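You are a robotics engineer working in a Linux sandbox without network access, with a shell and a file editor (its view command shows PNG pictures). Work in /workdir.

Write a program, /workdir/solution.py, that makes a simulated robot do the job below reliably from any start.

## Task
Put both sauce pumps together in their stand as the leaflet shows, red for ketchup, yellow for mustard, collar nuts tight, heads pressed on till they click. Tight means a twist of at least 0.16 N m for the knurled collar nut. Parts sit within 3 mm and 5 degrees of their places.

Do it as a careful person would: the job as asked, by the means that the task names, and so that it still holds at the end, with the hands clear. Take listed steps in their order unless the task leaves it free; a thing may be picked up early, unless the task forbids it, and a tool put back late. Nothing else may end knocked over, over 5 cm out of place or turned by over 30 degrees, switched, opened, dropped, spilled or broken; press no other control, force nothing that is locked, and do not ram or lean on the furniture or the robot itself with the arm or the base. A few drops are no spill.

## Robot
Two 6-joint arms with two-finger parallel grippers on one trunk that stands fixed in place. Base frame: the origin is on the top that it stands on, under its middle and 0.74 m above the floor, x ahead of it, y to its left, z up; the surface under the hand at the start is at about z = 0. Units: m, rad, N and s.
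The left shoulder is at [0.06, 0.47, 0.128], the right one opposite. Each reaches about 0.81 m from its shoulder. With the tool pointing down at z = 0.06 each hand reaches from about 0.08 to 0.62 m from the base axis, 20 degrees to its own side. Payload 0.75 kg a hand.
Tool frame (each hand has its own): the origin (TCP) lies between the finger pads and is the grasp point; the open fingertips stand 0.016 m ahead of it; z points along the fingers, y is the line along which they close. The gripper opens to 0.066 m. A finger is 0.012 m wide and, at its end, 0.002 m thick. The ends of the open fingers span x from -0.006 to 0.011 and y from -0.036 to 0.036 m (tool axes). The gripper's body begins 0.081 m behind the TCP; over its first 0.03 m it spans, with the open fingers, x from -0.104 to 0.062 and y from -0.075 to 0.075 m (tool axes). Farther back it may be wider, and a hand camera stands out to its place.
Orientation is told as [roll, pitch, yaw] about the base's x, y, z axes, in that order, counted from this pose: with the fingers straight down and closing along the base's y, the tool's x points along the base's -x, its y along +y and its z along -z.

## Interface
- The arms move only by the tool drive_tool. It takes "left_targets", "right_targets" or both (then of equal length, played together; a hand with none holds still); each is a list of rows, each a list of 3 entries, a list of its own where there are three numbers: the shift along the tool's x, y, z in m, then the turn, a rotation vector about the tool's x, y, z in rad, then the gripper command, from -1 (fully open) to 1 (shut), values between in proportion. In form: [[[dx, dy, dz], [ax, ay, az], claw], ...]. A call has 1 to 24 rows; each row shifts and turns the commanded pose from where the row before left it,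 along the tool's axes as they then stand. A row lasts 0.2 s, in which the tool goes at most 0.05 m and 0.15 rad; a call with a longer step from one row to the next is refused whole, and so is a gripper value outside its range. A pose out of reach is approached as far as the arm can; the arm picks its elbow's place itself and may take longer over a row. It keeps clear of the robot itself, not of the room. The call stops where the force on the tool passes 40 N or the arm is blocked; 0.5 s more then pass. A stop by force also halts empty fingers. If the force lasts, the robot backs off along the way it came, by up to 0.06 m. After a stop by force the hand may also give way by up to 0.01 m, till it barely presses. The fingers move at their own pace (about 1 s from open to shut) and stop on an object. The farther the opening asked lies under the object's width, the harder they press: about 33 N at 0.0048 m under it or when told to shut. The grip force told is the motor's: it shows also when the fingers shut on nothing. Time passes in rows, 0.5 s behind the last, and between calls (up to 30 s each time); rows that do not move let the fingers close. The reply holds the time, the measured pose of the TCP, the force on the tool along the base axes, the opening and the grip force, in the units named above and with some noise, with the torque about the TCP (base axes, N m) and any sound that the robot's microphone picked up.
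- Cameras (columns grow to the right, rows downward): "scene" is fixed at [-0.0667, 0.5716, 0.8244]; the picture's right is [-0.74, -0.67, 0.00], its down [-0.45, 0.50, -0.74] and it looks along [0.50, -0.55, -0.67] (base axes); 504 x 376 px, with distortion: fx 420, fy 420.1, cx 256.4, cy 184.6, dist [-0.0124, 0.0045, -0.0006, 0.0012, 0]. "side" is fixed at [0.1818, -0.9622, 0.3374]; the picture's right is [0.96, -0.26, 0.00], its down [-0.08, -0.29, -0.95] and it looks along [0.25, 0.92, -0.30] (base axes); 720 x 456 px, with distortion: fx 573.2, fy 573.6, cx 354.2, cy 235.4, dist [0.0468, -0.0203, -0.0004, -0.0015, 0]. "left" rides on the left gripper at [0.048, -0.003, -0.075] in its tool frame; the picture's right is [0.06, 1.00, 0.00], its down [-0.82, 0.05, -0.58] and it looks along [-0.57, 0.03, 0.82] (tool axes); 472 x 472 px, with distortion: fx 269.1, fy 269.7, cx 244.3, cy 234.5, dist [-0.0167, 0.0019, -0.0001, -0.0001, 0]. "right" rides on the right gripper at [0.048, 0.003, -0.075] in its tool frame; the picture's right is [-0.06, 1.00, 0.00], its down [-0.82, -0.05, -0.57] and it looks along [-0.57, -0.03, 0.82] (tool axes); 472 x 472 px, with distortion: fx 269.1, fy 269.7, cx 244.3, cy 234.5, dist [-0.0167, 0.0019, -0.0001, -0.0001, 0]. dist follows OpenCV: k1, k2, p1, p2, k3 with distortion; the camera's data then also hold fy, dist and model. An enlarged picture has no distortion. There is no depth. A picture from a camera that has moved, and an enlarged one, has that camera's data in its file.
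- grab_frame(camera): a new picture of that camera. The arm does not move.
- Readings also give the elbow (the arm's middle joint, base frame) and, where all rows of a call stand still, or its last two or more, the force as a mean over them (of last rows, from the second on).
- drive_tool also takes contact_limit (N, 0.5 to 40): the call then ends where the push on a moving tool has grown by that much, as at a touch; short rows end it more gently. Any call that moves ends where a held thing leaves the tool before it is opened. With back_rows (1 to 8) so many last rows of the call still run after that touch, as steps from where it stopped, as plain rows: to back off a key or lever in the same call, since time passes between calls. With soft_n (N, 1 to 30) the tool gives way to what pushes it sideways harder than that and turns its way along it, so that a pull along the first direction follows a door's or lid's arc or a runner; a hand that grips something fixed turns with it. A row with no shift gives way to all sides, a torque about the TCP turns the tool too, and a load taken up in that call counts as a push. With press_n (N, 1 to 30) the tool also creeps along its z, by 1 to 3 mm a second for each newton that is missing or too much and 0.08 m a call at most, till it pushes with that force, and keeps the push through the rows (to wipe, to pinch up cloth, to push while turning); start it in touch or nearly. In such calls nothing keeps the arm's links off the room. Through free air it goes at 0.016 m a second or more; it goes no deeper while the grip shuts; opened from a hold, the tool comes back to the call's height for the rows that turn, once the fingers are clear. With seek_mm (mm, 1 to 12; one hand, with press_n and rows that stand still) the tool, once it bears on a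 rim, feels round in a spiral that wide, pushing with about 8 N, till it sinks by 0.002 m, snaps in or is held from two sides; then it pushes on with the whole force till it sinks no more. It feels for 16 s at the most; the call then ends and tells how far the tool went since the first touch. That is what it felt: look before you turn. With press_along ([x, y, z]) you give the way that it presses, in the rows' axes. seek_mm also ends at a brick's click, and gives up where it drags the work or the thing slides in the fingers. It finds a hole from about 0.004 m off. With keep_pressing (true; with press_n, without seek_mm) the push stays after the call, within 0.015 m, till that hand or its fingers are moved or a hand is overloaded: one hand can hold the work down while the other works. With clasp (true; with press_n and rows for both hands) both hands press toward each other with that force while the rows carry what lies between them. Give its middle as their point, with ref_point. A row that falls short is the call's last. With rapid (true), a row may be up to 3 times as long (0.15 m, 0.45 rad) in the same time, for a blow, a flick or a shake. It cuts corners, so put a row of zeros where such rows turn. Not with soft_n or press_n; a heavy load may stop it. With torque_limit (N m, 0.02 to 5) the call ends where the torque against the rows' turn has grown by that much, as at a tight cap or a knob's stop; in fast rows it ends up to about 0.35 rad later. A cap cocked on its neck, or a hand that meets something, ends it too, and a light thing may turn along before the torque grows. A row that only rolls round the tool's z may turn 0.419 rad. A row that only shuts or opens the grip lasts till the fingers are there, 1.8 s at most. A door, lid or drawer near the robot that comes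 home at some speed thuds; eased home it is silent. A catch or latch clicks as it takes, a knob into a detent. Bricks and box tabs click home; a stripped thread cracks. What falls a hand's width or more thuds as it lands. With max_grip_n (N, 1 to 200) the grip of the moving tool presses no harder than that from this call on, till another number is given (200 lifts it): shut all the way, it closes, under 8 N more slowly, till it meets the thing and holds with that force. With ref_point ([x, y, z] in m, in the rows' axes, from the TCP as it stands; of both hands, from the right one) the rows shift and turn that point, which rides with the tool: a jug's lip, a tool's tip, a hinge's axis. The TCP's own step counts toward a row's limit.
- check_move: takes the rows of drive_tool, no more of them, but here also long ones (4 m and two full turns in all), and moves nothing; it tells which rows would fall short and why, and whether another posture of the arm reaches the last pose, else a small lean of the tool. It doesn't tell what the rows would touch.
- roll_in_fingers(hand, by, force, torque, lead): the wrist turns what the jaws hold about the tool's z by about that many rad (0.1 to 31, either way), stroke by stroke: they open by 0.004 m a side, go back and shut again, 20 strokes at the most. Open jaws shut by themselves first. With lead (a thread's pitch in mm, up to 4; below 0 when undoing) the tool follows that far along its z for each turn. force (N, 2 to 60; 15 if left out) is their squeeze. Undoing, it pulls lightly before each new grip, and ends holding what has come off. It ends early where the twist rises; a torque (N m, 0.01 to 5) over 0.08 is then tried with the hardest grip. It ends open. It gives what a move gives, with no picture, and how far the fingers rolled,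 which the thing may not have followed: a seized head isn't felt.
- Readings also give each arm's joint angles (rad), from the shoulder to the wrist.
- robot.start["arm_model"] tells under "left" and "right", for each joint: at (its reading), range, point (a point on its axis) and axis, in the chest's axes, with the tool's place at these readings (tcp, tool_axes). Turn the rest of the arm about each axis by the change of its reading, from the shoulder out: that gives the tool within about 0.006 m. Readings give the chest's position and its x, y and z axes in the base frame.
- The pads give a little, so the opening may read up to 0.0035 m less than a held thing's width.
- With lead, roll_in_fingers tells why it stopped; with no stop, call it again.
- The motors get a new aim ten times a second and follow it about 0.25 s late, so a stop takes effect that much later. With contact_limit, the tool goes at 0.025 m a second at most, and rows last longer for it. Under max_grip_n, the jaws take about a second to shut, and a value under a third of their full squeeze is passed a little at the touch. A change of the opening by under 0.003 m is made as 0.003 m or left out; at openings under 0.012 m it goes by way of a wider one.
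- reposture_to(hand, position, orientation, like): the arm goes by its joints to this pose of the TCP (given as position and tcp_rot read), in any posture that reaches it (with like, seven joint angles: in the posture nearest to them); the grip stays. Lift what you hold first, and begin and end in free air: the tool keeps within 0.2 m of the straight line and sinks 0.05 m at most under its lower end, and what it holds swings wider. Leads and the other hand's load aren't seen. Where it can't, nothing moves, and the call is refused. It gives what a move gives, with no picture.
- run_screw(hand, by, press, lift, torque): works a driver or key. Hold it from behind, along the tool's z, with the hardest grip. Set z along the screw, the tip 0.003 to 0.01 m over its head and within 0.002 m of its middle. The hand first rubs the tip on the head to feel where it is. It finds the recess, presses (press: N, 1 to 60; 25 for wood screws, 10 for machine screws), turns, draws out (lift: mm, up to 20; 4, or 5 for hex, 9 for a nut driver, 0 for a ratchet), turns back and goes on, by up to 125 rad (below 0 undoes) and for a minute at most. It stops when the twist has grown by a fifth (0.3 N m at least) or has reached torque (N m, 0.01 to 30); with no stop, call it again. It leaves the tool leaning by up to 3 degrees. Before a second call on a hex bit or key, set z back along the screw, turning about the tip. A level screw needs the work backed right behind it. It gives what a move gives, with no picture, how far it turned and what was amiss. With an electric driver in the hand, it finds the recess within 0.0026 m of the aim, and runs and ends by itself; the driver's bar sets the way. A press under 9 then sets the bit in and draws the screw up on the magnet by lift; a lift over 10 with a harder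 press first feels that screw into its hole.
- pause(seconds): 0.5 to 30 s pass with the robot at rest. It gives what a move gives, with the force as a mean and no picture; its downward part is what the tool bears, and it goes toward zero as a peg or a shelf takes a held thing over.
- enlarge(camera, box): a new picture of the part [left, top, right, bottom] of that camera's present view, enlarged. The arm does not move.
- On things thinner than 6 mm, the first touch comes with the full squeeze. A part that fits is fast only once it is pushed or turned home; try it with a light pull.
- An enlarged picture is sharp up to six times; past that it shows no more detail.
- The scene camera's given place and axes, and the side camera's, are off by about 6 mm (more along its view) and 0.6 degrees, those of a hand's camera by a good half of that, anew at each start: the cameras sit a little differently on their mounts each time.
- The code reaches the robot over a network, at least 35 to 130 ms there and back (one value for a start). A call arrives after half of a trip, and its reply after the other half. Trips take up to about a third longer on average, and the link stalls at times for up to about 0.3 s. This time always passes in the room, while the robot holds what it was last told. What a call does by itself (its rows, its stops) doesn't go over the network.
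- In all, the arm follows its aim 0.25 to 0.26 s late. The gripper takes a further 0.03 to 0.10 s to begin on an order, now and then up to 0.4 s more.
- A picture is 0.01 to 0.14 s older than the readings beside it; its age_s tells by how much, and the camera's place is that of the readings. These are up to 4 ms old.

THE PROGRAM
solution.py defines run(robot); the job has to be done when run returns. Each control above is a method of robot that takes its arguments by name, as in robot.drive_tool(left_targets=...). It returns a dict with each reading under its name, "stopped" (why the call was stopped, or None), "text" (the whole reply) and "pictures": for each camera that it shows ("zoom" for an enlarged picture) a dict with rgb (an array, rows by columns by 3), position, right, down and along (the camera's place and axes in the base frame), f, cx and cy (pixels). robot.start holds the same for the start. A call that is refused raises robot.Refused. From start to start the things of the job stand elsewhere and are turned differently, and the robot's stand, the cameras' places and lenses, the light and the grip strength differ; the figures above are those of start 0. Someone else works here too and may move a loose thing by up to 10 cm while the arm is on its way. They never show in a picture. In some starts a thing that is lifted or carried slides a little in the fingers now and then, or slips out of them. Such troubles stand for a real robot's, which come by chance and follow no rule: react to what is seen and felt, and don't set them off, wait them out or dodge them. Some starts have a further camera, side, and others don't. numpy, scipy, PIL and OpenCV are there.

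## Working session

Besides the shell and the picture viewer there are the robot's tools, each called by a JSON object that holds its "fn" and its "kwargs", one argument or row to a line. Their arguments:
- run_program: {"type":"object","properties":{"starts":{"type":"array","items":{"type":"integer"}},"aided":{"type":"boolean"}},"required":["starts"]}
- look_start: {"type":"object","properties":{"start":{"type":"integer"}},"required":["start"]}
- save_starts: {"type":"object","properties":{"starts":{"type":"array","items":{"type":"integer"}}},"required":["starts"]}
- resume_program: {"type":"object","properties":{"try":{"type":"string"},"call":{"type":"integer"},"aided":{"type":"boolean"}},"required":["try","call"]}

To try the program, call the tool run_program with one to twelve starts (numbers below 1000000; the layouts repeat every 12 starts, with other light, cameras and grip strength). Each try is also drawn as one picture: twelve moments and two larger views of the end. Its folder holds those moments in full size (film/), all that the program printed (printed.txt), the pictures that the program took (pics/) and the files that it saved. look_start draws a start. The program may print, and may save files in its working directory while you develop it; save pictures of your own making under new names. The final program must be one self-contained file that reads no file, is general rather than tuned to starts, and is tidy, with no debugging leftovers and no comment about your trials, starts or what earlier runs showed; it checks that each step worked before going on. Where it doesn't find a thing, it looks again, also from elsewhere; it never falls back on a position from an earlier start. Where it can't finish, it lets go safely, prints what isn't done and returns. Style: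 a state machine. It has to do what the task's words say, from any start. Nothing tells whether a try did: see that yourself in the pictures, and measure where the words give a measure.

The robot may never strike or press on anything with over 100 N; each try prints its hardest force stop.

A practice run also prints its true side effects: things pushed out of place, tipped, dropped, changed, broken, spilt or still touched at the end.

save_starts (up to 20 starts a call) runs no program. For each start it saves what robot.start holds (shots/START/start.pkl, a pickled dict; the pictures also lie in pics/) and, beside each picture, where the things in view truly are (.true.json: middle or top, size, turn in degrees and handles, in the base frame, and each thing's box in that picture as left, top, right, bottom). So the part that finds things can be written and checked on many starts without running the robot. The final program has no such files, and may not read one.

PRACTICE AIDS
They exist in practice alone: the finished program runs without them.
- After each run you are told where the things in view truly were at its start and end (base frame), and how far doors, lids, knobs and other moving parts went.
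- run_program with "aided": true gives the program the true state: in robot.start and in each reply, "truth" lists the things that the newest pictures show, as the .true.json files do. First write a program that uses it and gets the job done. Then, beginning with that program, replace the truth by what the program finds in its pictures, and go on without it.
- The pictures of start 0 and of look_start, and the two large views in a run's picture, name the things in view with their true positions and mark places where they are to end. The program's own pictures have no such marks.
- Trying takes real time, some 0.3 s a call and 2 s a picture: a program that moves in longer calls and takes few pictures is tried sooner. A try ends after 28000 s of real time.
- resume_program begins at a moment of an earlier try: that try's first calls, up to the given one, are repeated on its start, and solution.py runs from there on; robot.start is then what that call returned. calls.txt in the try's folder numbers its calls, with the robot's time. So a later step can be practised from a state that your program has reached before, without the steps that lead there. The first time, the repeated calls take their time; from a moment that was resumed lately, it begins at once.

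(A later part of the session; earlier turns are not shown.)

```bash
cd /workdir && cat src/90_job.py
```

```text
# ---------------------------------------------------------------- the job

COLOURS = ("red", "yellow")
ORDER = ("jar", "lid", "barrel", "ball", "spring", "piston", "nut", "head")
FASTENING = {"nut": ["tighten"], "head": ["press on"]}
RACKED = {"barrel": (-66, 5), "spring": (-16, 5), "piston": (30, 5), "ball": (74, 22)}
PLUGGED = {"piston": 100, "head": 86.5}
TWIST, PITCH, NUT_TIGHT, HEAD_HOME = 0.25, 2.6 * MM, 19 * MM, 76 * MM


class Job:
    """The state machine.  Each state does one thing, checks it and returns the next state.

    survey -> choose -> reach -> grasp -> carry -> line_up <-> lower -> let_go -> verify | peer -> choose ...
              lower -> back_off -> line_up | wring,  lower -> push_on -> let_go
              choose -> tighten | press -> choose,  choose -> finish
    any Trouble -> recover -> (search ->) carry | choose,  or after too many -> give_up -> finish
    """

    TRIES, SNAGS = 9, 4

    def __init__(self, robot):
        self.robot, self.cell = robot, Cell(robot)
        self.parts = {(kind, colour): Thing(self.cell.atlas, kind, colour)
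                      for kind in ("rack", *ORDER) for colour in COLOURS}
        for (kind, (x, z)), colour in itertools.product(RACKED.items(), COLOURS):
            self.parts[kind, colour].rest_in(self.parts["rack", colour], flat(x * MM, 0, z * MM), loose(0.5 * MM, 1 * DEG))
        self.steps = [(deed, kind, colour) for kind in ORDER for colour in COLOURS
                      for deed in ["set in"] + FASTENING.get(kind, [])]
        self.arm, self.part, self.grip, self.way, self.lost = self.cell.arms[0], None, None, None, None
        self.troubles = self.halt = self.snags = 0
        self.clicked = set()

    def run(self, state):
        while state:
            try:
                state = state()
            except (Trouble, self.robot.Refused) as trouble:
                print("trouble:", trouble)
                self.troubles += 1
                self.lost = trouble.thing if isinstance(trouble, Lost) else self.lost
                state = self.recover if self.troubles <= self.TRIES else self.give_up

    # Finding the things.

    def survey(self):
        cell = self.cell
        wanted = [cell.stand, cell.leaflet] + [self.parts[kind, colour] for kind in ("rack", "lid", "head", "jar", "nut")
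                                               for colour in COLOURS]
        shots = cell.look_round()
        for radius, count in ((0, 0), (0.19, 6), (0.36, 9), (0.1, 3), (0.28, 7)):
            middle = cell.stand.pose[:3, 3] if cell.stand in cell.things else X * 0.3
            shots = shots[-30:] + cell.look_over(middle + circle(count) * radius, 0.41)
            missing = [thing for thing in wanted if thing not in cell.things and not cell.finder.find(thing, shots)]
            if not missing:
                break
        if set(missing) - {cell.leaflet}:
            print("not found:", ", ".join(map(str, missing)))
            return self.give_up
        for kind in ("jar", "lid", "nut"):
            twins = sorted((self.parts[kind, colour] for colour in COLOURS), key=lambda part: part.seen_from(cell.stand)[0][0, 3])
            for part, colour in zip(twins, COLOURS):
                self.parts[kind, colour], part.colour = part, colour
        cell.map_table()
        cell.eyes.register([thing for thing in wanted if thing is not cell.leaflet])
        for arm in cell.arms:
            cell.park(arm)
        return self.choose

    def see(self, *things, witnessed=False):
        """Corrects the map from close pictures of the things and what they rest in."""
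        eyes = self.cell.eyes
        cameras = [self.arm.camera] + (eyes.witnesses(self.arm, things) if witnessed else [])
        return eyes.look(cameras, dict.fromkeys(member for thing in things for member in thing.lineage()), things)

    def see_part(self, witnessed=False):
        """Makes sure that the part is where the map has it; other cameras help where the hand's own can't."""
        part = self.part
        found = self.see(part, witnessed=witnessed)[part]
        if not found and not witnessed:
            found = self.see(part, witnessed=True)[part]
        if found == 0:
            raise Lost(part)

    def glance(self, point):
        """Makes sure that the loose things near this point have not been moved."""
        cell = self.cell
        near = [thing for thing in cell.things if thing.parent is None and thing is not cell.leaflet and
                np.linalg.norm((apply(thing.pose, thing.shape.cloud) - point)[:, :2], axis=1).min() < 0.15]
        for thing, quality in cell.eyes.look([self.arm.camera], near).items():
            if quality == 0 and self.troubles < 3 and self.see(thing, witnessed=True)[thing] == 0:
                raise Lost(thing)

    def search(self):
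        """Looks for what is lost from several sides, first where it was, then farther off; for a part, also from close by."""
        cell, finder, lost, shots, examined = self.cell, self.cell.finder, self.lost, [], []
        centre, loose_part = lost.pose[:3, 3] * (1, 1, 0), lost.kind in ORDER and not lost.firm
        doubtful = loose_part and lost.parent is None and (lost.fallen or self.troubles > 1)

        def shows(thing, near):
            return not (doubtful and thing is lost) and (finder.recheck(thing, shots) or thing.firm or finder.find(thing, shots, near))

        def unexamined(guesses):
            for guess in guesses:
                place = apply(guess, lost.shape.middle())[:2]
                if all(norm(place - other) > 0.045 for other in examined):
                    examined.append(place)
                    yield guess

        for radius, count in ((0, 1), (0.12, 4), (0.28, 6)):
            latest, near = cell.look_over(centre + circle(count) * radius, 0.33), (centre, 0.16 + radius)
            shots += latest
            if all(shows(thing, near) for thing in dict.fromkeys([lost.lineage()[0], lost])):
                break
            guesses = [pose(centre)] * (count == 4) + finder.sightings(lost, latest, near) if loose_part else []
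            if any(cell.examine(lost, guess) for guess in itertools.islice(unexamined(guesses), min(count, 3))):
                break
        else:
            self.troubles += 3
            if lost is self.part:
                raise Lost(lost)
        self.lost = None
        return self.carry if self.arm.held else self.choose

    # Taking a part.

    def choose(self):
        """Takes up the leaflet's next step."""
        if not self.cell.table:
            return self.survey
        if not self.steps:
            return self.finish
        deed, kind, colour = self.steps[0]
        self.part = self.parts[kind, colour]
        if deed != "set in":
            return self.tighten if deed == "tighten" else self.press
        way = [Halt(self.mate(guide), self.bay() @ flat(z=mouth * MM), height * MM)
               for guide, mouth, heights in SEATS[kind].gates for height in heights]
        self.arm, self.grip, self.way = self.planner().plan(way, relay=kind != "ball" and not self.plugged())
        return self.reach

    def mate(self, kind):
        return self.parts.get((kind, self.part.colour), self.cell.stand)

    def bay(self):
        return flat(BAY_X[self.part.colour] * MM, BAY_Y * MM) if self.part.kind == "jar" else np.eye(4)

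    def planner(self):
        return Planner(self.cell, self.part, self.troubles // 2)

    def done(self):
        deed, kind, _ = self.steps.pop(0)
        if deed == FASTENING.get(kind, ["set in"])[-1]:
            self.part.firm, self.troubles = True, 0
        return self.choose

    def over_part(self, height=0.0):
        return shifted(self.part.pose @ self.grip, access(self.part.kind, self.part.pose) * height)

    def come_over(self, opening, height):
        """Brings the open hand to this height over its grip; it looks first from above all loose things."""
        arm, part, goal = self.arm, self.part, self.over_part(height)
        arm.open_to(opening)
        arm.heard = ""
        lookout = self.cell.first_free(arm, (shifted(goal, Z * z) for z in steps(0, max(CRUISE + FINGER_TIP - goal[2, 3], 0), 0.03)[::-1]))
        self.cell.travel(arm, goal if lookout is None else lookout)
        self.glance(part.pose[:3, 3])
        self.see_part()
        space = Space(self.cell.cloud(part), opening)
        if space.cost(arm, self.over_part(), height, access(part.kind, part.pose), part.fallen) == math.inf:
            raise Trouble(f"no room to take {part} this way")
        if norm(between(arm.pose, self.over_part(height))[:3]) > 0.015:
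            self.cell.travel(arm, self.over_part(height))
            self.see_part()

    def reach(self):
        """Brings the open fingers round the part."""
        arm, kind = self.arm, self.part.kind
        self.come_over(wide(self.part), hover(kind))
        arm.move(self.over_part((HANDLING[kind].top - HANDLING[kind].tips + 3) * MM), 1.5 * MM, 2, PAD)
        self.see_part()
        within = (0.7 if kind == "ball" else 1.2) * MM
        for _ in range(4):
            arm.move(self.over_part(), within, 4, PAD)
            self.see_part()
            miss = norm(apply(arm.pose, PAD) - apply(self.over_part(), PAD))
            if miss < 2.5 * within:
                return self.grasp
            if miss > 10 * MM:
                break
        raise Trouble(f"the fingers don't get round {self.part}")

    def grasp(self):
        arm, part, base = self.arm, self.part, self.part.parent
        arm.shut(HANDLING[part.kind].squeeze)
        low, local = arm.joints, inv(arm.pose) @ part.pose
        self.shake(part)
        if arm.empty():
            raise Lost(part)
        if not -4.5 * MM < arm.opening - HANDLING[part.kind].width * MM < 3 * MM:
            raise Trouble(f"the fingers have not got {part} right")
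        centred = nudge(local, between(local, inv(self.grip)) * (0, 1, 0, 1, 0, 1))
        part.settle(arm, centred, spread(1 * MM, 0.5 * MM, 1 * MM, 2 * DEG, 2 * DEG, 2 * DEG))
        arm.held, self.snags = part, 0
        if self.plugged():
            return self.unstick()
        self.cell.rise(arm, 35 * MM)
        if part.kind == "ball" and base and not self.stays(base):
            arm.move(arm.tool_at(low), 1 * MM)
            arm.held = None
            part.rest_in(base, shifted(part.home, Z * 1.5 * MM), part.play)
            raise Trouble(f"the fingers have pinched the post under {part}")
        self.watch()
        return self.carry

    def stays(self, rack):
        """Whether the rack has stayed on the table; if not, the map keeps it where it was."""
        before, saved = rack.pose, self.cell.atlas.save()
        for witnessed, quality in ((False, Eyes.GOOD), (True, 0)):
            found = self.see(rack, witnessed=witnessed)[rack]
            if witnessed and found is None or (found or 0) > quality and norm(between(before, rack.pose)[:3]) < 8 * MM:
                return True
            self.cell.atlas.restore(saved)
        rack.loosen(rack.slack())
        return False

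    def feel(self):
        if self.arm.empty():
            raise Trouble(f"{self.part} has left the fingers")

    def watch(self, guide=None, give=0.5 * MM):
        """Sees how the part lies in the fingers, where it may have slid by about give, and where its guide is."""
        part, things = self.part, [guide, self.part] if guide else [self.part]
        self.feel()
        part.loosen(pinched(give, 1 * DEG + give / 0.03) + loose(0.1 * MM, 0.3 * DEG))
        found = self.see(*things, witnessed=guide is not None)
        if not all(found[thing] for thing in things):
            part.loosen(pinched(6 * MM, 15 * DEG))
            found = self.see(*things, witnessed=True)
        if guide and found[guide] == 0:
            raise Lost(guide)
        if found[part] == 0:
            raise Trouble(f"{part} doesn't show in the fingers")

    # Setting it in.

    def over(self, halt, higher=0.0):
        return halt.at(higher) @ inv(self.part.local)

    def miss(self, halt):
        return between(halt.at(), self.part.pose)

    def carry(self):
        """Takes the part to its first halt; it looks from a little higher first."""
        arm, part, planner = self.arm, self.part, self.planner()
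        if planner.bring(arm, part.local, self.way)[0] == math.inf:
            self.way = planner.put_down(arm)
        part.local = planner.bring(arm, part.local, self.way)[1]
        top, self.halt, self.snags = self.way[0], 0, 0
        aloft = self.cell.first_free(arm, (self.over(top, higher) for higher in (0.025, 0.015)))
        self.cell.travel(arm, self.over(top, 0.008) if aloft is None else aloft)
        self.feel()
        self.glance(top.at()[:3, 3])
        self.watch(top.guide)
        arm.move(self.over(top), 1.5 * MM, 2, part.local[:3, 3])
        self.watch(top.guide)
        return self.line_up

    def line_up(self):
        """Holds the part upright at its halt, the most finely right over a mouth; after many misses a little beside."""
        arm, part, halt = self.arm, self.part, self.way[self.halt]
        fine, misses = 0 < halt.height < 5 * MM, self.snags + self.SNAGS * self.troubles
        beside = rot(Z * 2.4 * misses) @ X * MM * (fine and misses > 1 and misses % 4 > 0)
        for turn in range(7):
            miss = self.miss(halt) - np.r_[beside, 0, 0, 0]
            near = ((0.6 if fine else 1.4) + 0.15 * turn) * MM
            upright = part.kind == "ball" or norm(miss[3:5]) < (1 + 0.25 * turn) * DEG
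            square = part.shape.turns > 4 or abs(miss[5]) < (0.7 + 0.15 * turn) * DEG
            if norm(miss[:2]) < near and abs(miss[2]) < 2 * near + 1 * MM and upright and square or halt.height < 0 and turn == 2:
                return self.let_go if halt is self.way[-1] else self.lower
            arm.move(shifted(self.over(halt), beside), (0.5 if fine else 1) * MM, 4, part.local[:3, 3])
            self.watch(halt.guide)
        raise Trouble(f"{part} doesn't come over its place")

    def lower(self):
        """Takes the part down to its next halt, by short strides where it may catch, and at last till it bears."""
        arm, part, halt = self.arm, self.part, self.way[self.halt + 1]
        final, touches = halt is self.way[-1], halt.height <= 0
        drop = max(self.miss(halt)[2], 0)
        count = 1 + int(drop / (0.0035 if touches and drop < 0.025 else 0.01))
        bears = final and not (halt.guide and part.kind in ("ball", "spring"))
        arm.lower(self.over(halt), [drop / count] * count + [2 * MM] * 4 * bears, part.local[:3, 3])
        self.shake(halt.guide if touches else None)
        self.watch(halt.guide, (1.5 if touches else 0.5) * MM)
        if not touches or self.miss(halt)[2] < (SEATS[part.kind].short if final else 3.2) * MM:
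            self.halt, self.snags = self.halt + 1, self.snags * (not touches)
            if final and touches:
                return self.push_on if part.kind == "head" and halt.guide else self.let_go
            return self.line_up
        return self.back_off

    def back_off(self):
        """Lifts the part off what it has caught on.  One that is well in and still sticks is left to sink by itself."""
        arm, last = self.arm, self.way[self.halt]
        self.snags += 1
        if (last.height < 0 or self.plugged()) and self.snags % 3 == 0:
            return self.let_go
        if self.plugged():
            return self.unstick()
        if self.snags > self.SNAGS and last.height > 0:
            raise Trouble(f"{self.part} catches on its way in")
        if last.height < 0:
            arm.move(self.over(last, self.miss(last)[2] + 3 * MM), 0.6 * MM, 3, self.part.local[:3, 3])
            return self.lower
        arm.move(shifted(arm.pose, Z * max(2 * MM - self.miss(last)[2], 3 * MM)), 2 * MM, 1)
        self.shake(last.guide)
        self.watch(last.guide, 1 * MM)
        return self.line_up

    def plugged(self):
        """Whether the part is a piston in its bore or a head on its rod; lifting it could pull out what it sits in."""
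        kind = self.part.kind
        off = between(self.mate(SEATS[kind].base).pose, self.part.pose)
        return kind in PLUGGED and norm(off[:2]) < 4 * MM and 0 < off[2] < PLUGGED[kind] * MM

    def unstick(self):
        self.halt = len(self.way) - 2
        return self.wring if self.part.kind == "piston" else self.push_on

    def wring(self):
        """Turns a piston that sticks, by small steps and under a growing push, till it slides down."""
        arm, part, halt, planner = self.arm, self.part, self.way[-1], self.planner()
        turn = min((-4 * DEG, 4 * DEG), key=lambda turn: planner.cost(arm, halt.at() @ inv(part.local @ flat(yaw=6 * turn)), 0.03))
        trim, height, lead = np.zeros(3), self.miss(halt)[2], 4 * MM
        arm.shut(Arm.HARDEST)
        for _ in range(20):
            miss = self.miss(halt)
            if miss[2] < 6 * MM:
                break
            if height - miss[2] < 2.5 * MM:
                part.local, lead = part.local @ flat(yaw=turn), min(lead + 1.2 * MM, 14 * MM, miss[2])
            else:
                lead = 5 * MM
            trim, height = np.clip(trim - miss[:3] * (0.6, 0.6, 0), -4 * MM, 4 * MM), miss[2]
            arm.drive(arm.line_to(shifted(self.over(halt, height - lead), trim)), pace=0.008, learn=0.0)
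        arm.relax()
        self.shake(halt.guide)
        self.watch(halt.guide, 2 * MM)
        return self.lower

    def push_on(self):
        """Holds the head straight on its rod and pushes it on, as hard as the fingers bear."""
        arm, halt = self.arm, self.way[-1]
        arm.shut(Arm.HARDEST)
        arm.move(self.over(halt, self.miss(halt)[2]), 0.8 * MM, 3, self.part.local[:3, 3])
        self.bear_down(22)
        self.shake(halt.guide)
        self.watch(halt.guide, 3 * MM)
        self.halt = len(self.way) - 2
        return self.let_go if self.part in self.clicked or self.miss(halt)[2] < 1 * MM else self.back_off

    def bear_down(self, limit):
        """Pushes down harder and harder till the head clicks, the force is reached or the hand slides off."""
        arm, floor = self.arm, self.arm.pose[2, 3] - 13 * MM
        for _ in range(30):
            if arm.clicked() or arm.pose[2, 3] < floor or arm.push(3) > limit:
                break
        arm.relax()
        if arm.clicked():
            self.clicked.add(self.part)

    @staticmethod
    def shake(thing):
        for member in thing.lineage() if thing else []:
            member.shake()

    def seat(self, height, doubt):
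        """Notes that the part now sits so high in its base."""
        part, seat = self.part, SEATS[self.part.kind]
        base = self.mate(seat.base)
        home = self.bay() @ flat(z=height)
        if part.kind == "head":
            home = inv(base.pose) @ Halt(base, home, 0.0).at()
        turn = 5 * DEG if part.kind == "head" else 1.2 * DEG
        part.rest_in(base, home, spread(seat.play * MM, seat.play * MM, doubt, seat.sway * DEG, seat.sway * DEG, turn))

    def let_go(self):
        arm, part, halt = self.arm, self.part, self.way[-1]
        doubt = SEATS[part.kind].give * MM + np.clip(self.miss(halt)[2] / 2, 0, 4 * MM)
        arm.open_to((HANDLING[part.kind].width + 11) * MM)
        arm.held, part.fallen = None, toppled(part.kind, halt.at())
        self.shake(halt.guide)
        if halt.guide:
            self.seat(HEAD_HOME if part in self.clicked else SEATS[part.kind].height * MM, doubt)
        else:
            part.settle(None, halt.at(), loose(3 * MM, 2 * DEG))
            if not part.fallen:
                part.stand_below(3 * MM, 2 * DEG)
        self.cell.rise(arm, hover(part.kind))
        return self.peer if halt.guide and part.kind in ("ball", "spring") else self.verify

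    def verify(self):
        """Sees whether the part sits as it should."""
        part, seat = self.part, SEATS[self.part.kind]
        self.see_part(witnessed=True)
        if self.way[-1].guide is None:
            return self.choose
        off = between(part.home, part.local)
        if abs(off[2]) > (seat.short + 1) * MM or norm(off[:2]) > 4 * MM or norm(off[3:5]) > (3 + seat.sway) * DEG:
            raise Trouble(f"{part} doesn't sit right")
        if part.kind == "head" and self.spout_off() > 3 * DEG:
            raise Trouble(f"{part} points aside")
        return self.done()

    def peer(self):
        """Looks into the barrel for the ball or the spring, if need be from higher up too."""
        barrel = self.mate("barrel")
        for self.arm in itertools.chain([self.arm], self.cell.tour([apply(barrel.pose, Z * 0.1)], 0.18)):
            self.see(barrel)
            if self.cell.eyes.green_bore(self.arm.camera, barrel) == (self.part.kind == "ball"):
                return self.done()
        raise Lost(self.part)

    def spout_off(self):
        return abs(heading(self.part.seen_from(self.cell.stand)[0][:3, 0]))

    # Fastening.

    def tighten(self):
        """Screws the nut down turn by turn till it takes the twist, and sees that it has sunk."""
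        nut, pad = self.part, PAD * (0.25, 0, 1)
        self.arm, self.grip = self.planner().from_above(Z * 13 * MM, pad, [0])
        arm, tight = self.arm, False
        self.come_over(Arm.OPEN, 0.03)
        for _ in range(8):
            for within in (2 * MM, 0.8 * MM):
                arm.move(Halt(nut, np.eye(4), 0.0).at() @ self.grip, within, 4, pad)
                self.see_part()
            rolled, tight = arm.roll(2 * math.pi, TWIST)
            self.shake(nut.parent)
            self.seat(max(nut.local[2, 3] - rolled * PITCH / (2 * math.pi), NUT_TIGHT), 2.5 * MM)
            self.see_part(witnessed=True)
            if tight:
                break
        sunk = nut.local[2, 3] < NUT_TIGHT + 4 * MM
        if tight and not sunk:
            arm.roll(-2 * math.pi, 2 * TWIST)
        if not (tight and sunk):
            raise Trouble(f"{nut} is not tight on its neck")
        self.seat(NUT_TIGHT, 0.5 * MM)
        self.cell.rise(arm, 0.08)
        return self.done()

    def press(self):
        """Unless the head has clicked, presses on it with the shut fingertips; then sees that it is home."""
        head = self.part
        if head not in self.clicked or head.local[2, 3] > HEAD_HOME + 2.5 * MM:
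            self.arm, self.grip = self.planner().from_above(Z * 24 * MM, POINT, np.array([0, 10, 20]) * DEG)
            arm = self.arm
            self.come_over(0.04, 0.02)
            arm.shut(20)
            top = Halt(head, np.eye(4), 0.0).at() @ self.grip
            arm.move(shifted(top, Z * 4 * MM), 0.7 * MM, 4, POINT)
            arm.lower(top, [3 * MM] * 5, POINT, 2.5 * MM)
            self.bear_down(33)
            self.cell.rise(arm, 0.03)
            arm.open_to(Arm.OPEN)
            self.shake(head.parent)
            self.seat(HEAD_HOME if head in self.clicked else head.local[2, 3], 2.5 * MM)
            self.see_part(witnessed=True)
        if head.local[2, 3] > HEAD_HOME + (3 if head in self.clicked else 1.2) * MM:
            self.steps.insert(0, ("set in", head.kind, head.colour))
            raise Trouble(f"{head} has not gone home")
        if self.spout_off() > 5 * DEG:
            print(f"not right: {head} points {self.spout_off() / DEG:.0f} degrees aside")
        return self.done()

    # Troubles, and the end.

    def recover(self):
        """Lifts the hand clear, with the part if it still has it, and starts the step again."""
        arm, part = self.arm, self.part
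        arm.call(arm.still(4))
        if arm.held:
            halt = self.way[-1]
            if self.plugged() or arm.empty() and halt.guide and norm(self.miss(halt)[:2]) < 6 * MM:
                return self.let_go
            if arm.empty():
                arm.held, self.lost, part.fallen = None, part, True
                part.stand_below(5 * MM, 10 * DEG)
                self.cell.finder.forget(part)
        if part and not arm.held:
            arm.open_to(max(arm.opening, wide(part)))
        self.cell.rise(arm, 0.03)
        if self.lost and not arm.held:
            arm.open_to(Arm.OPEN)
        return self.search if self.lost else self.carry if arm.held else self.choose

    def give_up(self):
        """Sets down what the hand holds."""
        arm = self.arm
        if arm.held:
            with contextlib.suppress(Trouble, self.robot.Refused):
                self.cell.rise(arm, 0.01)
                planner = self.planner()
                way = planner.put_down(arm)
                arm.held.local = planner.bring(arm, arm.held.local, way)[1]
                self.cell.travel(arm, self.over(way[0], 0.02))
            with contextlib.suppress(Trouble, self.robot.Refused):
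                arm.lower(arm.pose, [5 * MM] * 50)
        with contextlib.suppress(Trouble, self.robot.Refused):
            arm.open_to(min(arm.opening + 15 * MM, Arm.OPEN))
            arm.held = None
            self.cell.rise(arm, 0.06)
        return self.finish

    def finish(self):
        if self.cell.out:
            with contextlib.suppress(Trouble, self.robot.Refused):
                self.cell.park(self.cell.out)
        left = [f"{deed} {colour} {kind}" for deed, kind, colour in self.steps]
        print("not done: " + ", ".join(left) if left else "both pumps are put together")


def run(robot):
    job = Job(robot)
    job.run(job.survey)
```

```bash
cd /workdir && cat src/75_finder.py src/85_cell.py
```

```text
# ---------------------------------------------------------------- finding things on the table

class Shot(NamedTuple):
    """A picture, and an arm's joint readings when it was taken."""
    arm: Arm
    joints: np.ndarray
    view: View


class Template:
    """The edges and the coloured spots that a thing and its load show, when it leans by tilt and lies so high."""

    ABOVE = np.array([0.001, 0, 3])

    def __init__(self, root, tilt=0 * Z, height=0.0):
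        self.stance, self.upright, self.height = shifted(root.shape.stance(tilt), Z * height), not norm(tilt), height
        self.family = [(thing, self.stance @ inv(root.pose) @ thing.pose) for thing in root.family()]
        spots = [(apply(at, point), colour or thing.colour) for thing, at in self.family for point, colour in thing.shape.spots]
        self.spots = [(point, colour) for point, colour in spots if not self.upright or self.in_sight(point[None], self.ABOVE)[0]]
        self.radius = max(norm(point[:2]) for point in [*self.edges(self.ABOVE)[0], *(point for point, _ in spots)])
        self.cell = max(3 * MM, self.radius / 25)
        period = 2 * math.pi / (1 if lean(self.stance) % math.pi > 1 * DEG else root.shape.turns)
        self.yaws = steps(0, period, 1.5 * self.cell / self.radius)[:-1]

    def in_sight(self, points, eye):
        return ~np.any([thing.shape.hides(apply(inv(at), points), apply(inv(at), eye)) for thing, at in self.family], 0)

    def edges(self, eye):
        edges = [(at, *thing.shape.edges(apply(inv(at), eye))) for thing, at in self.family]
        return (np.concatenate([apply(at, points) for at, points, _ in edges]),
                np.concatenate([tangents @ at[:3, :3].T for at, _, tangents in edges]))

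    def groups(self, eye):
        """Points and tangents of some level edges seen from eye: those along the thing, and those across it."""
        points, tangents = self.edges(eye)
        kept = np.flatnonzero(self.in_sight(points, eye) & (abs(tangents[:, 2]) < 0.8) & (points[:, 2] > self.height + 2 * MM))
        kept = kept[::1 + len(kept) // 70]
        along = abs(tangents[kept, 0]) > abs(tangents[kept, 1])
        return [(points[group], tangents[group]) for group in (kept[along], kept[~along])]

    def match(self, view, camera, free, centre, reach):
        """The best few scores and poses within reach of centre; only free pixels count."""
        rim, half = math.ceil(self.radius / self.cell) + 1, math.ceil(reach / self.cell)
        line = np.arange(-half - rim, half + rim + 1) * self.cell
        cells = np.stack(np.meshgrid(line + centre[0], line + centre[1], [0.0], indexing="ij"), -1)[:, :, 0]
        planes, layers = {}, {}

        def plane(height):
            if height not in planes:
                points = apply(inv(camera), cells + Z * height).astype(np.float32)
                spots = view.project(points)
                planes[height] = points, spots, view.shows(points) & free[view.pixels(spots)]
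            return planes[height]

        def layer(height, channel):
            points, spots, usable = plane(height)
            if isinstance(channel, str):
                painted = view.colours[channel][view.pixels(spots)] & usable
                return np.minimum(2 * cv2.blur(painted.astype(np.float32), (3, 3)), 1)
            along = (rot(Z * channel * math.pi / BINS) @ X) @ camera[:3, :3]
            across = (along[:2] * points[..., 2:] - points[..., :2] * along[2])[..., ::-1] * (-1, 1)
            near = view.nearness(spots, direction_bin(across), 0.8 * self.cell * view.focal / abs(points[..., 2]))
            near = (near * usable).astype(np.float32)
            return near - cv2.blur(near, (9, 9))

        def mean(marks):
            total = np.zeros((2 * half + 1, 2 * half + 1), np.float32)
            for point, channel in marks:
                key = round(point[2] / self.cell) * self.cell, channel
                if key not in layers:
                    layers[key] = layer(*key)
                i, j = rim + np.rint(point[:2] / self.cell).astype(int)
                total += layers[key][i:i + len(total), j:j + len(total)]
            return total / max(len(marks), 1)

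        scores, from_above = [], self.groups(self.ABOVE)
        eye = -0.3 * camera[:3, :3] @ view.rays(view.size * Camera.CLEAR_SPOT)
        for turn in (rot(Z * yaw) for yaw in self.yaws):
            groups = from_above if self.upright else self.groups(eye @ turn)
            sides = [mean(list(zip(points @ turn.T, direction_bin(tangents @ turn.T)))) for points, tangents in groups]
            edges = 0.75 * np.min(sides, 0) + 0.25 * np.max(sides, 0)
            scores.append(edges + 0.5 * mean([(turn @ point, colour) for point, colour in self.spots]))
        best, turns, found = np.max(scores, 0), np.argmax(scores, 0), []
        for _ in range(3):
            i, j = np.unravel_index(best.argmax(), best.shape)
            found.append((float(best[i, j]), flat(*cells[i + rim, j + rim], self.yaws[turns[i, j]]) @ self.stance))
            best[max(i - 6, 0):i + 7, max(j - 6, 0):j + 7] = -1
        return found


class Finder:
    """Finds a thing in some shots; it counts as found only where two of them agree on it."""

    def __init__(self, eyes):
        self.eyes, self.atlas = eyes, eyes.atlas

    @staticmethod
    def free_pixels(shot, others):
        """The pixels that neither these things nor a finger cover."""
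        arm, free = shot.arm, np.ones(shot.view.size[::-1], np.uint8)
        fingers = hand_boxes(arm.opening)[:2 * len(FINGER_SLABS)]
        clouds = [apply(thing.pose, thing.shape.cloud) for thing in others]
        for cloud in clouds + [apply(arm.pose, grid(*box.T)) for box in fingers]:
            spots = shot.view.project(apply(inv(arm.camera.pose), cloud)).clip(-5000, 5000)
            cv2.fillConvexPoly(free, cv2.convexHull(spots.astype(np.int32)), 0)
        return cv2.erode(free, np.ones((5, 5))) > 0

    def guesses(self, templates, shots, near, others):
        """Scores, templates, shots and poses of the matches beside the other things, the best first."""
        found, saved = [], self.atlas.save()
        for shot in shots:
            shot.arm.stand_at(shot.joints)
            camera, free = shot.arm.camera.pose, self.free_pixels(shot, others)
            for template in templates:
                centre, reach = near or (camera[:3, 3] + 0.3 * camera[:3, 2], 0.33 + template.radius)
                matches = template.match(shot.view, camera, free, centre, reach)
                found += [(score, template, shot, frame) for score, frame in matches if score > 0.15]
        self.atlas.restore(saved)
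        return sorted(found, key=first, reverse=True)

    @staticmethod
    def painted(template, thing, shot):
        """Whether each of the thing's colours shows at about half of its spots or more."""
        shot.arm.stand_at(shot.joints)
        frame, view, shown = inv(shot.arm.camera.pose) @ thing.pose @ inv(template.stance), shot.view, {}
        for point, colour in template.spots:
            around = view.project(apply(frame, point)) + grid((-1.5, 0, 1.5), (-1.5, 0, 1.5))
            shown.setdefault(colour, []).append(view.colours[colour][view.pixels(around)].any())
        return all(np.mean(spots) > 0.39 for spots in shown.values())

    def lay_on(self, template, thing, lead):
        """The quality of the thing's fit where the template matched in the lead shot, if its colours are there too."""
        lead.arm.stand_at(lead.joints)
        frame, slope = thing.seen_from(lead.arm.camera)
        sight, up = unit(frame[:3, 3]), lead.arm.camera.pose[2, :3]
        matched = np.zeros((6, 6))
        matched[:3, :3] = (np.eye(3) - np.outer(sight, sight)) / (1.2 * template.cell) ** 2
        matched[3:, 3:] = np.outer(up, up) / (4 * DEG) ** 2
        self.atlas.correct(slope, matched, np.zeros(6))
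        return (self.eyes.check(lead.view, thing) or 0) * self.painted(template, thing, lead)

    def votes(self, thing, shots, shifty=False):
        """The qualities of the thing's good fits to these shots, unless most that should show it don't."""
        def shown(shot):
            shot.arm.stand_at(shot.joints)
            return len(self.eyes.visible(shot.view.camera, thing, shot.view)[0])

        votes = [self.eyes.locate([shot.view], thing) if shifty else self.eyes.check(shot.view, thing)
                 for shot in sorted(shots, key=shown, reverse=True) if shown(shot)]
        agreed = [vote for vote in votes if vote]
        return agreed if len(agreed) > votes.count(0) / 2 else []

    def attempt(self, thing, shots, test):
        """Puts the thing on the map; that, and what test does to the atlas, is kept only if test comes out true."""
        known, saved, now = list(self.eyes.things), self.atlas.save(), {shot.arm: shot.arm.joints for shot in shots}
        self.eyes.things[:] = self.others(thing) + thing.family()
        if not test() or self.overlaps(thing):
            self.eyes.things[:] = known
            self.atlas.restore(saved)
            return False
        for arm, joints in now.items():
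            arm.stand_at(joints)
        return True

    def overlaps(self, thing):
        """Whether a loose thing would lie inside another, whose edges it must then have matched."""
        def depth(points, other):
            return -gap(apply(inv(other.pose), points), other.shape.bounds())

        others, middle = self.others(thing) * (thing.parent is None), apply(thing.pose, [thing.shape.middle()])
        large = [other for other in others if other.kind in ("stand", "jar", thing.kind)]
        return (thing.fallen and any(depth(middle, other) > 0 for other in others) or
                any(depth(apply(a.pose, a.shape.cloud), b) > 5 * MM for other in large for a, b in ((thing, other), (other, thing))))

    def others(self, thing):
        return [other for other in self.eyes.things if thing not in other.lineage()]

    def forget(self, thing):
        self.eyes.things[:] = self.others(thing)

    def recheck(self, thing, shots):
        """Whether the thing is where the atlas has it, or nearly."""
        def there():
            agreed = sum(sorted(self.votes(thing, shots, True))[-2:]) > 1.3
            return agreed and (thing.kind != "ball" or any(self.painted(Template(thing), thing, shot) for shot in shots))

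        return self.attempt(thing, shots, there)

    def find(self, thing, shots, near=None):
        """Looks for a thing that stands on the table, anywhere or within near = (centre, reach)."""
        def stands(template, lead, frame):
            thing.settle(None, frame, on_table(0.1, 30 * DEG))
            quality = self.lay_on(template, thing, lead)
            agreed = quality and self.votes(thing, [shot for shot in shots if shot is not lead])
            return agreed and quality + max(agreed) > (1.15 if template.spots else 1.35)

        guesses = self.guesses([Template(thing)], shots, near, self.others(thing))
        return any(self.attempt(thing, shots, lambda: stands(*guess[1:])) for guess in guesses[:10])

    @staticmethod
    def stances(part, angles, heights=(0,)):
        angles = [0] if part.kind == "ball" else [0, 180, *angles, *(-angle for angle in angles if part.kind == "head")]
        return [Template(part, Y * angle * DEG, height) for angle in angles for height in heights]

    def sightings(self, part, shots, near):
        """Poses at which the shots show something like this part, standing or fallen; the likeliest first."""
        return [frame for *_, frame in self.guesses(self.stances(part, [90]), shots, near, self.others(part))]

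    def pin_down(self, part, shots):
        """Finds from close shots how a fallen part lies: it may lean on other things, and look much alike from several sides."""
        def tried(template, lead, frame):
            self.atlas.restore(before)
            part.settle(None, frame, spread(0.1, 0.1, 10 * MM, 8 * DEG, 8 * DEG, 30 * DEG))
            if not self.lay_on(template, part, lead):
                return 0, before
            self.votes(part, [shot for shot in shots if shot is not lead])
            return 0 if self.overlaps(part) else self.merit(part, shots) + 0.02 * part.pose[2, 2], self.atlas.save()

        def lies():
            merit, best = max((tried(template, lead, frame @ flip) for _, template, lead, frame in guesses[:40] for flip in flips),
                              key=first, default=(0, before))
            self.atlas.restore(best)
            return merit > Eyes.SURE

        middle, before = part.shape.middle(), self.atlas.save()
        turns = [0 * Y, 180 * Y] + ([90 * X, -90 * X, 90 * Y, -90 * Y] if part.kind == "jar" else [])
        flips = [pose(middle, rot(turn * DEG)) @ pose(-middle) for turn in turns]
        place, others = apply(part.pose, middle), self.others(part)
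        heights = {0, *(round(thing.shape.cloud[:, 2].max() + thing.pose[2, 3], 2) for thing in others
                        if thing.kind in ("rack", "lid") and norm((thing.pose[:3, 3] - place)[:2]) < 0.12)}
        guesses = self.guesses(self.stances(part, [20, 45, 70, 90, 110], heights), [shot for shot in shots if shot.view.camera.parent],
                               (place, 0.07), [thing for thing in others if thing.kind in (part.kind, "leaflet")])
        return self.attempt(part, shots, lies)

    def merit(self, thing, shots):
        """The mean quality of the thing's fits to those shots that show it, two at least."""
        fits = []
        for shot in shots:
            shot.arm.stand_at(shot.joints)
            fits.append(self.eyes.fit(shot.view, thing)[0])
        qualities = [fit.quality for fit in fits if fit]
        return sum(qualities) / max(len(qualities), 2)
# ---------------------------------------------------------------- both arms among the things

class Cell:
    """Moves the arms clear of the things and of each other, and shows them the table from many sides."""

    # Bearing from the shoulder toward the middle (degrees), distance, and the fingers' lean (degrees).
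    OUTLOOKS = [(45, 0.30, 10), (78, 0.30, 10), (115, 0.22, 0), (70, 0.17, 0), (20, 0.17, 0), (10, 0.32, 10)]
    PARKED = (-15, 0.25, 0)
    ALOFT = 0.32

    def __init__(self, robot):
        self.atlas, self.things, self.table, self.out = Atlas(), [], [], None
        self.arms = [Arm(robot, self.atlas, side) for side in ("right", "left")]
        self.eyes = Eyes(robot, self.atlas, self.arms, self.things)
        self.finder = Finder(self.eyes)
        self.stand, self.leaflet = Thing(self.atlas, "stand"), Thing(self.atlas, "leaflet")
        bases = [post(arm.chain.shoulder, (0.1, 0.02), (0.07, 0.17)) for arm in self.arms]
        self.robot_cloud = np.concatenate(bases + [post(0 * Z, (0.055, 0.09), (0.03, 0.6))])

    def cloud(self, but=None):
        return np.concatenate([apply(thing.pose, thing.shape.cloud) for thing in self.things if thing is not but] + [self.robot_cloud])

    def space(self, arm):
        """What this arm must keep clear of, the other hand included."""
        other = next(other for other in self.arms if other is not arm)
        hand = [apply(other.pose, grid(*np.linspace(*box, 4).T)) for box in hand_boxes(other.opening)[-len(HAND_BOXES) - 2:]]
        return Space(np.concatenate([self.cloud(arm.held), *hand]), arm.opening, arm.held, arm.held and arm.held.local)

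    def travel(self, arm, goal):
        """Takes the tool to goal; the other arm is parked first."""
        if self.out not in (None, arm):
            self.park(self.out)
        self.out = arm
        arm.drive(self.space(arm).route(arm, goal), pace=0.04)

    def park(self, arm):
        """Takes the hand out of the way, to where its camera watches the stand."""
        goal = self.outlook(arm, *self.PARKED)
        to_stand = self.stand.pose[:3, 3] - goal[:3, 3]
        watching = (pose(goal[:3, 3], tool_axes(heading(to_stand), tilt * DEG)) for tilt in (25, 15))
        self.travel(arm, next((at for at in watching if self.stand in self.things and arm.joints_for(at) is not None), goal))
        self.out = None

    def rise(self, arm, least):
        """Lifts the tool straight up, so far at least and on till it is clear, as far as the arm reaches."""
        space, goal = self.space(arm), arm.pose
        for height in np.arange(0.01, least + 0.11, 0.005):
            higher = shifted(arm.pose, Z * height)
            if arm.joints_for(higher) is None:
                break
            goal = higher
            if height >= least and space.gap(goal) > 5 * MM:
                break
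        arm.move(goal, 5 * MM, 1)

    def first_free(self, arm, goals):
        """The first of these tool poses that the arm reaches with room to spare."""
        space = self.space(arm)
        return next((goal for goal in goals if arm.joints_for(goal) is not None and space.gap(goal) > 8 * MM), None)

    def outlook(self, arm, bearing, distance, tilt):
        azimuth = -math.copysign(DEG, arm.chain.shoulder[1]) * bearing
        point = arm.chain.shoulder * (1, 1, 0) + rot(Z * azimuth) @ X * distance + Z * self.ALOFT
        return pose(point, tool_axes(azimuth, tilt * DEG))

    def shoot(self, arm, things=()):
        view = arm.camera.view(self.eyes.frame_box(arm.camera, things))
        return Shot(arm, arm.joints, view)

    def look_round(self):
        """Shots from above all things; they also show each camera's place on its hand."""
        shots = []
        for arm in self.arms:
            if arm.chain.stretch(arm.joints) > 0.97:
                arm.unbend(arm.joints_for(self.outlook(arm, *self.OUTLOOKS[0])))
            self.rise(arm, self.ALOFT - arm.pose[2, 3])
            for outlook in self.OUTLOOKS + [self.PARKED]:
                self.travel(arm, self.outlook(arm, *outlook))
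                shots.append(self.shoot(arm))
            self.out = None
            self.eyes.calibrate(arm, [shot.view for shot in shots if shot.arm is arm])
        return shots

    def tour(self, centres, height, slant=0):
        """Takes a camera this high over each centre, from two sides, and yields its arm: the nearer one, or the laden one.

        On the second side the fingers lean by slant (degrees), if they can."""
        def lookout(arm, centre, swing, tilt):
            axes = tool_axes(heading(centre - arm.chain.shoulder) + swing, tilt)
            camera = pose(axes=axes) @ arm.camera.mount
            ray = camera[:3, :3] @ arm.camera.lens.rays(arm.camera.lens.size * Camera.CLEAR_SPOT)
            return pose(centre + ray * height / ray[2] - camera[:3, 3], axes)

        arms = [arm for arm in self.arms if arm.held] or self.arms
        for arm in sorted(arms, key=lambda arm: arm is not self.out):
            for centre, (swing, best) in itertools.product(centres, ((-20, 0), (20, slant))):
                if arm is min(arms, key=lambda arm: norm(centre - arm.chain.shoulder)):
                    tilts = sorted(range(0, 50, 10), key=lambda tilt: abs(tilt - best))
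                    goal = self.first_free(arm, (lookout(arm, centre, swing * DEG, tilt * DEG) for tilt in tilts))
                    if goal is not None:
                        with contextlib.suppress(NoWay):
                            self.travel(arm, goal)
                            yield arm

    def look_over(self, centres, height):
        return [self.shoot(arm) for arm in self.tour(centres, height)]

    def examine(self, part, guess):
        """Whether close pictures bear out that the part has fallen about there; they also show how it lies."""
        parent, local, fallen = part.parent, part.local, part.fallen
        part.settle(None, guess, loose(20 * MM, 4 * DEG))
        part.fallen = True
        shots = [self.shoot(arm, [part]) for arm in self.tour([apply(guess, part.shape.middle())], 0.23, slant=30)]
        shots += [shot._replace(view=camera.view(self.eyes.frame_box(camera, [part]))) for shot in shots[-1:] for camera in self.eyes.fixed]
        if self.finder.pin_down(part, shots):
            return True
        part.settle(parent, local, loose(2 * MM, 2 * DEG))
        part.fallen = fallen
        return False

    def map_table(self):
        """Notes the points between the things as places that are surely on the table."""
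        outline = cv2.convexHull(np.float32([thing.pose[:2, 3] for thing in self.things if thing is not self.leaflet]))
        points = grid(np.arange(-0.3, 0.7, 0.025), np.arange(-0.7, 0.7, 0.025), [0])
        self.table = [point for point in points if cv2.pointPolygonTest(outline, tuple(point[:2]), False) >= 0]
```

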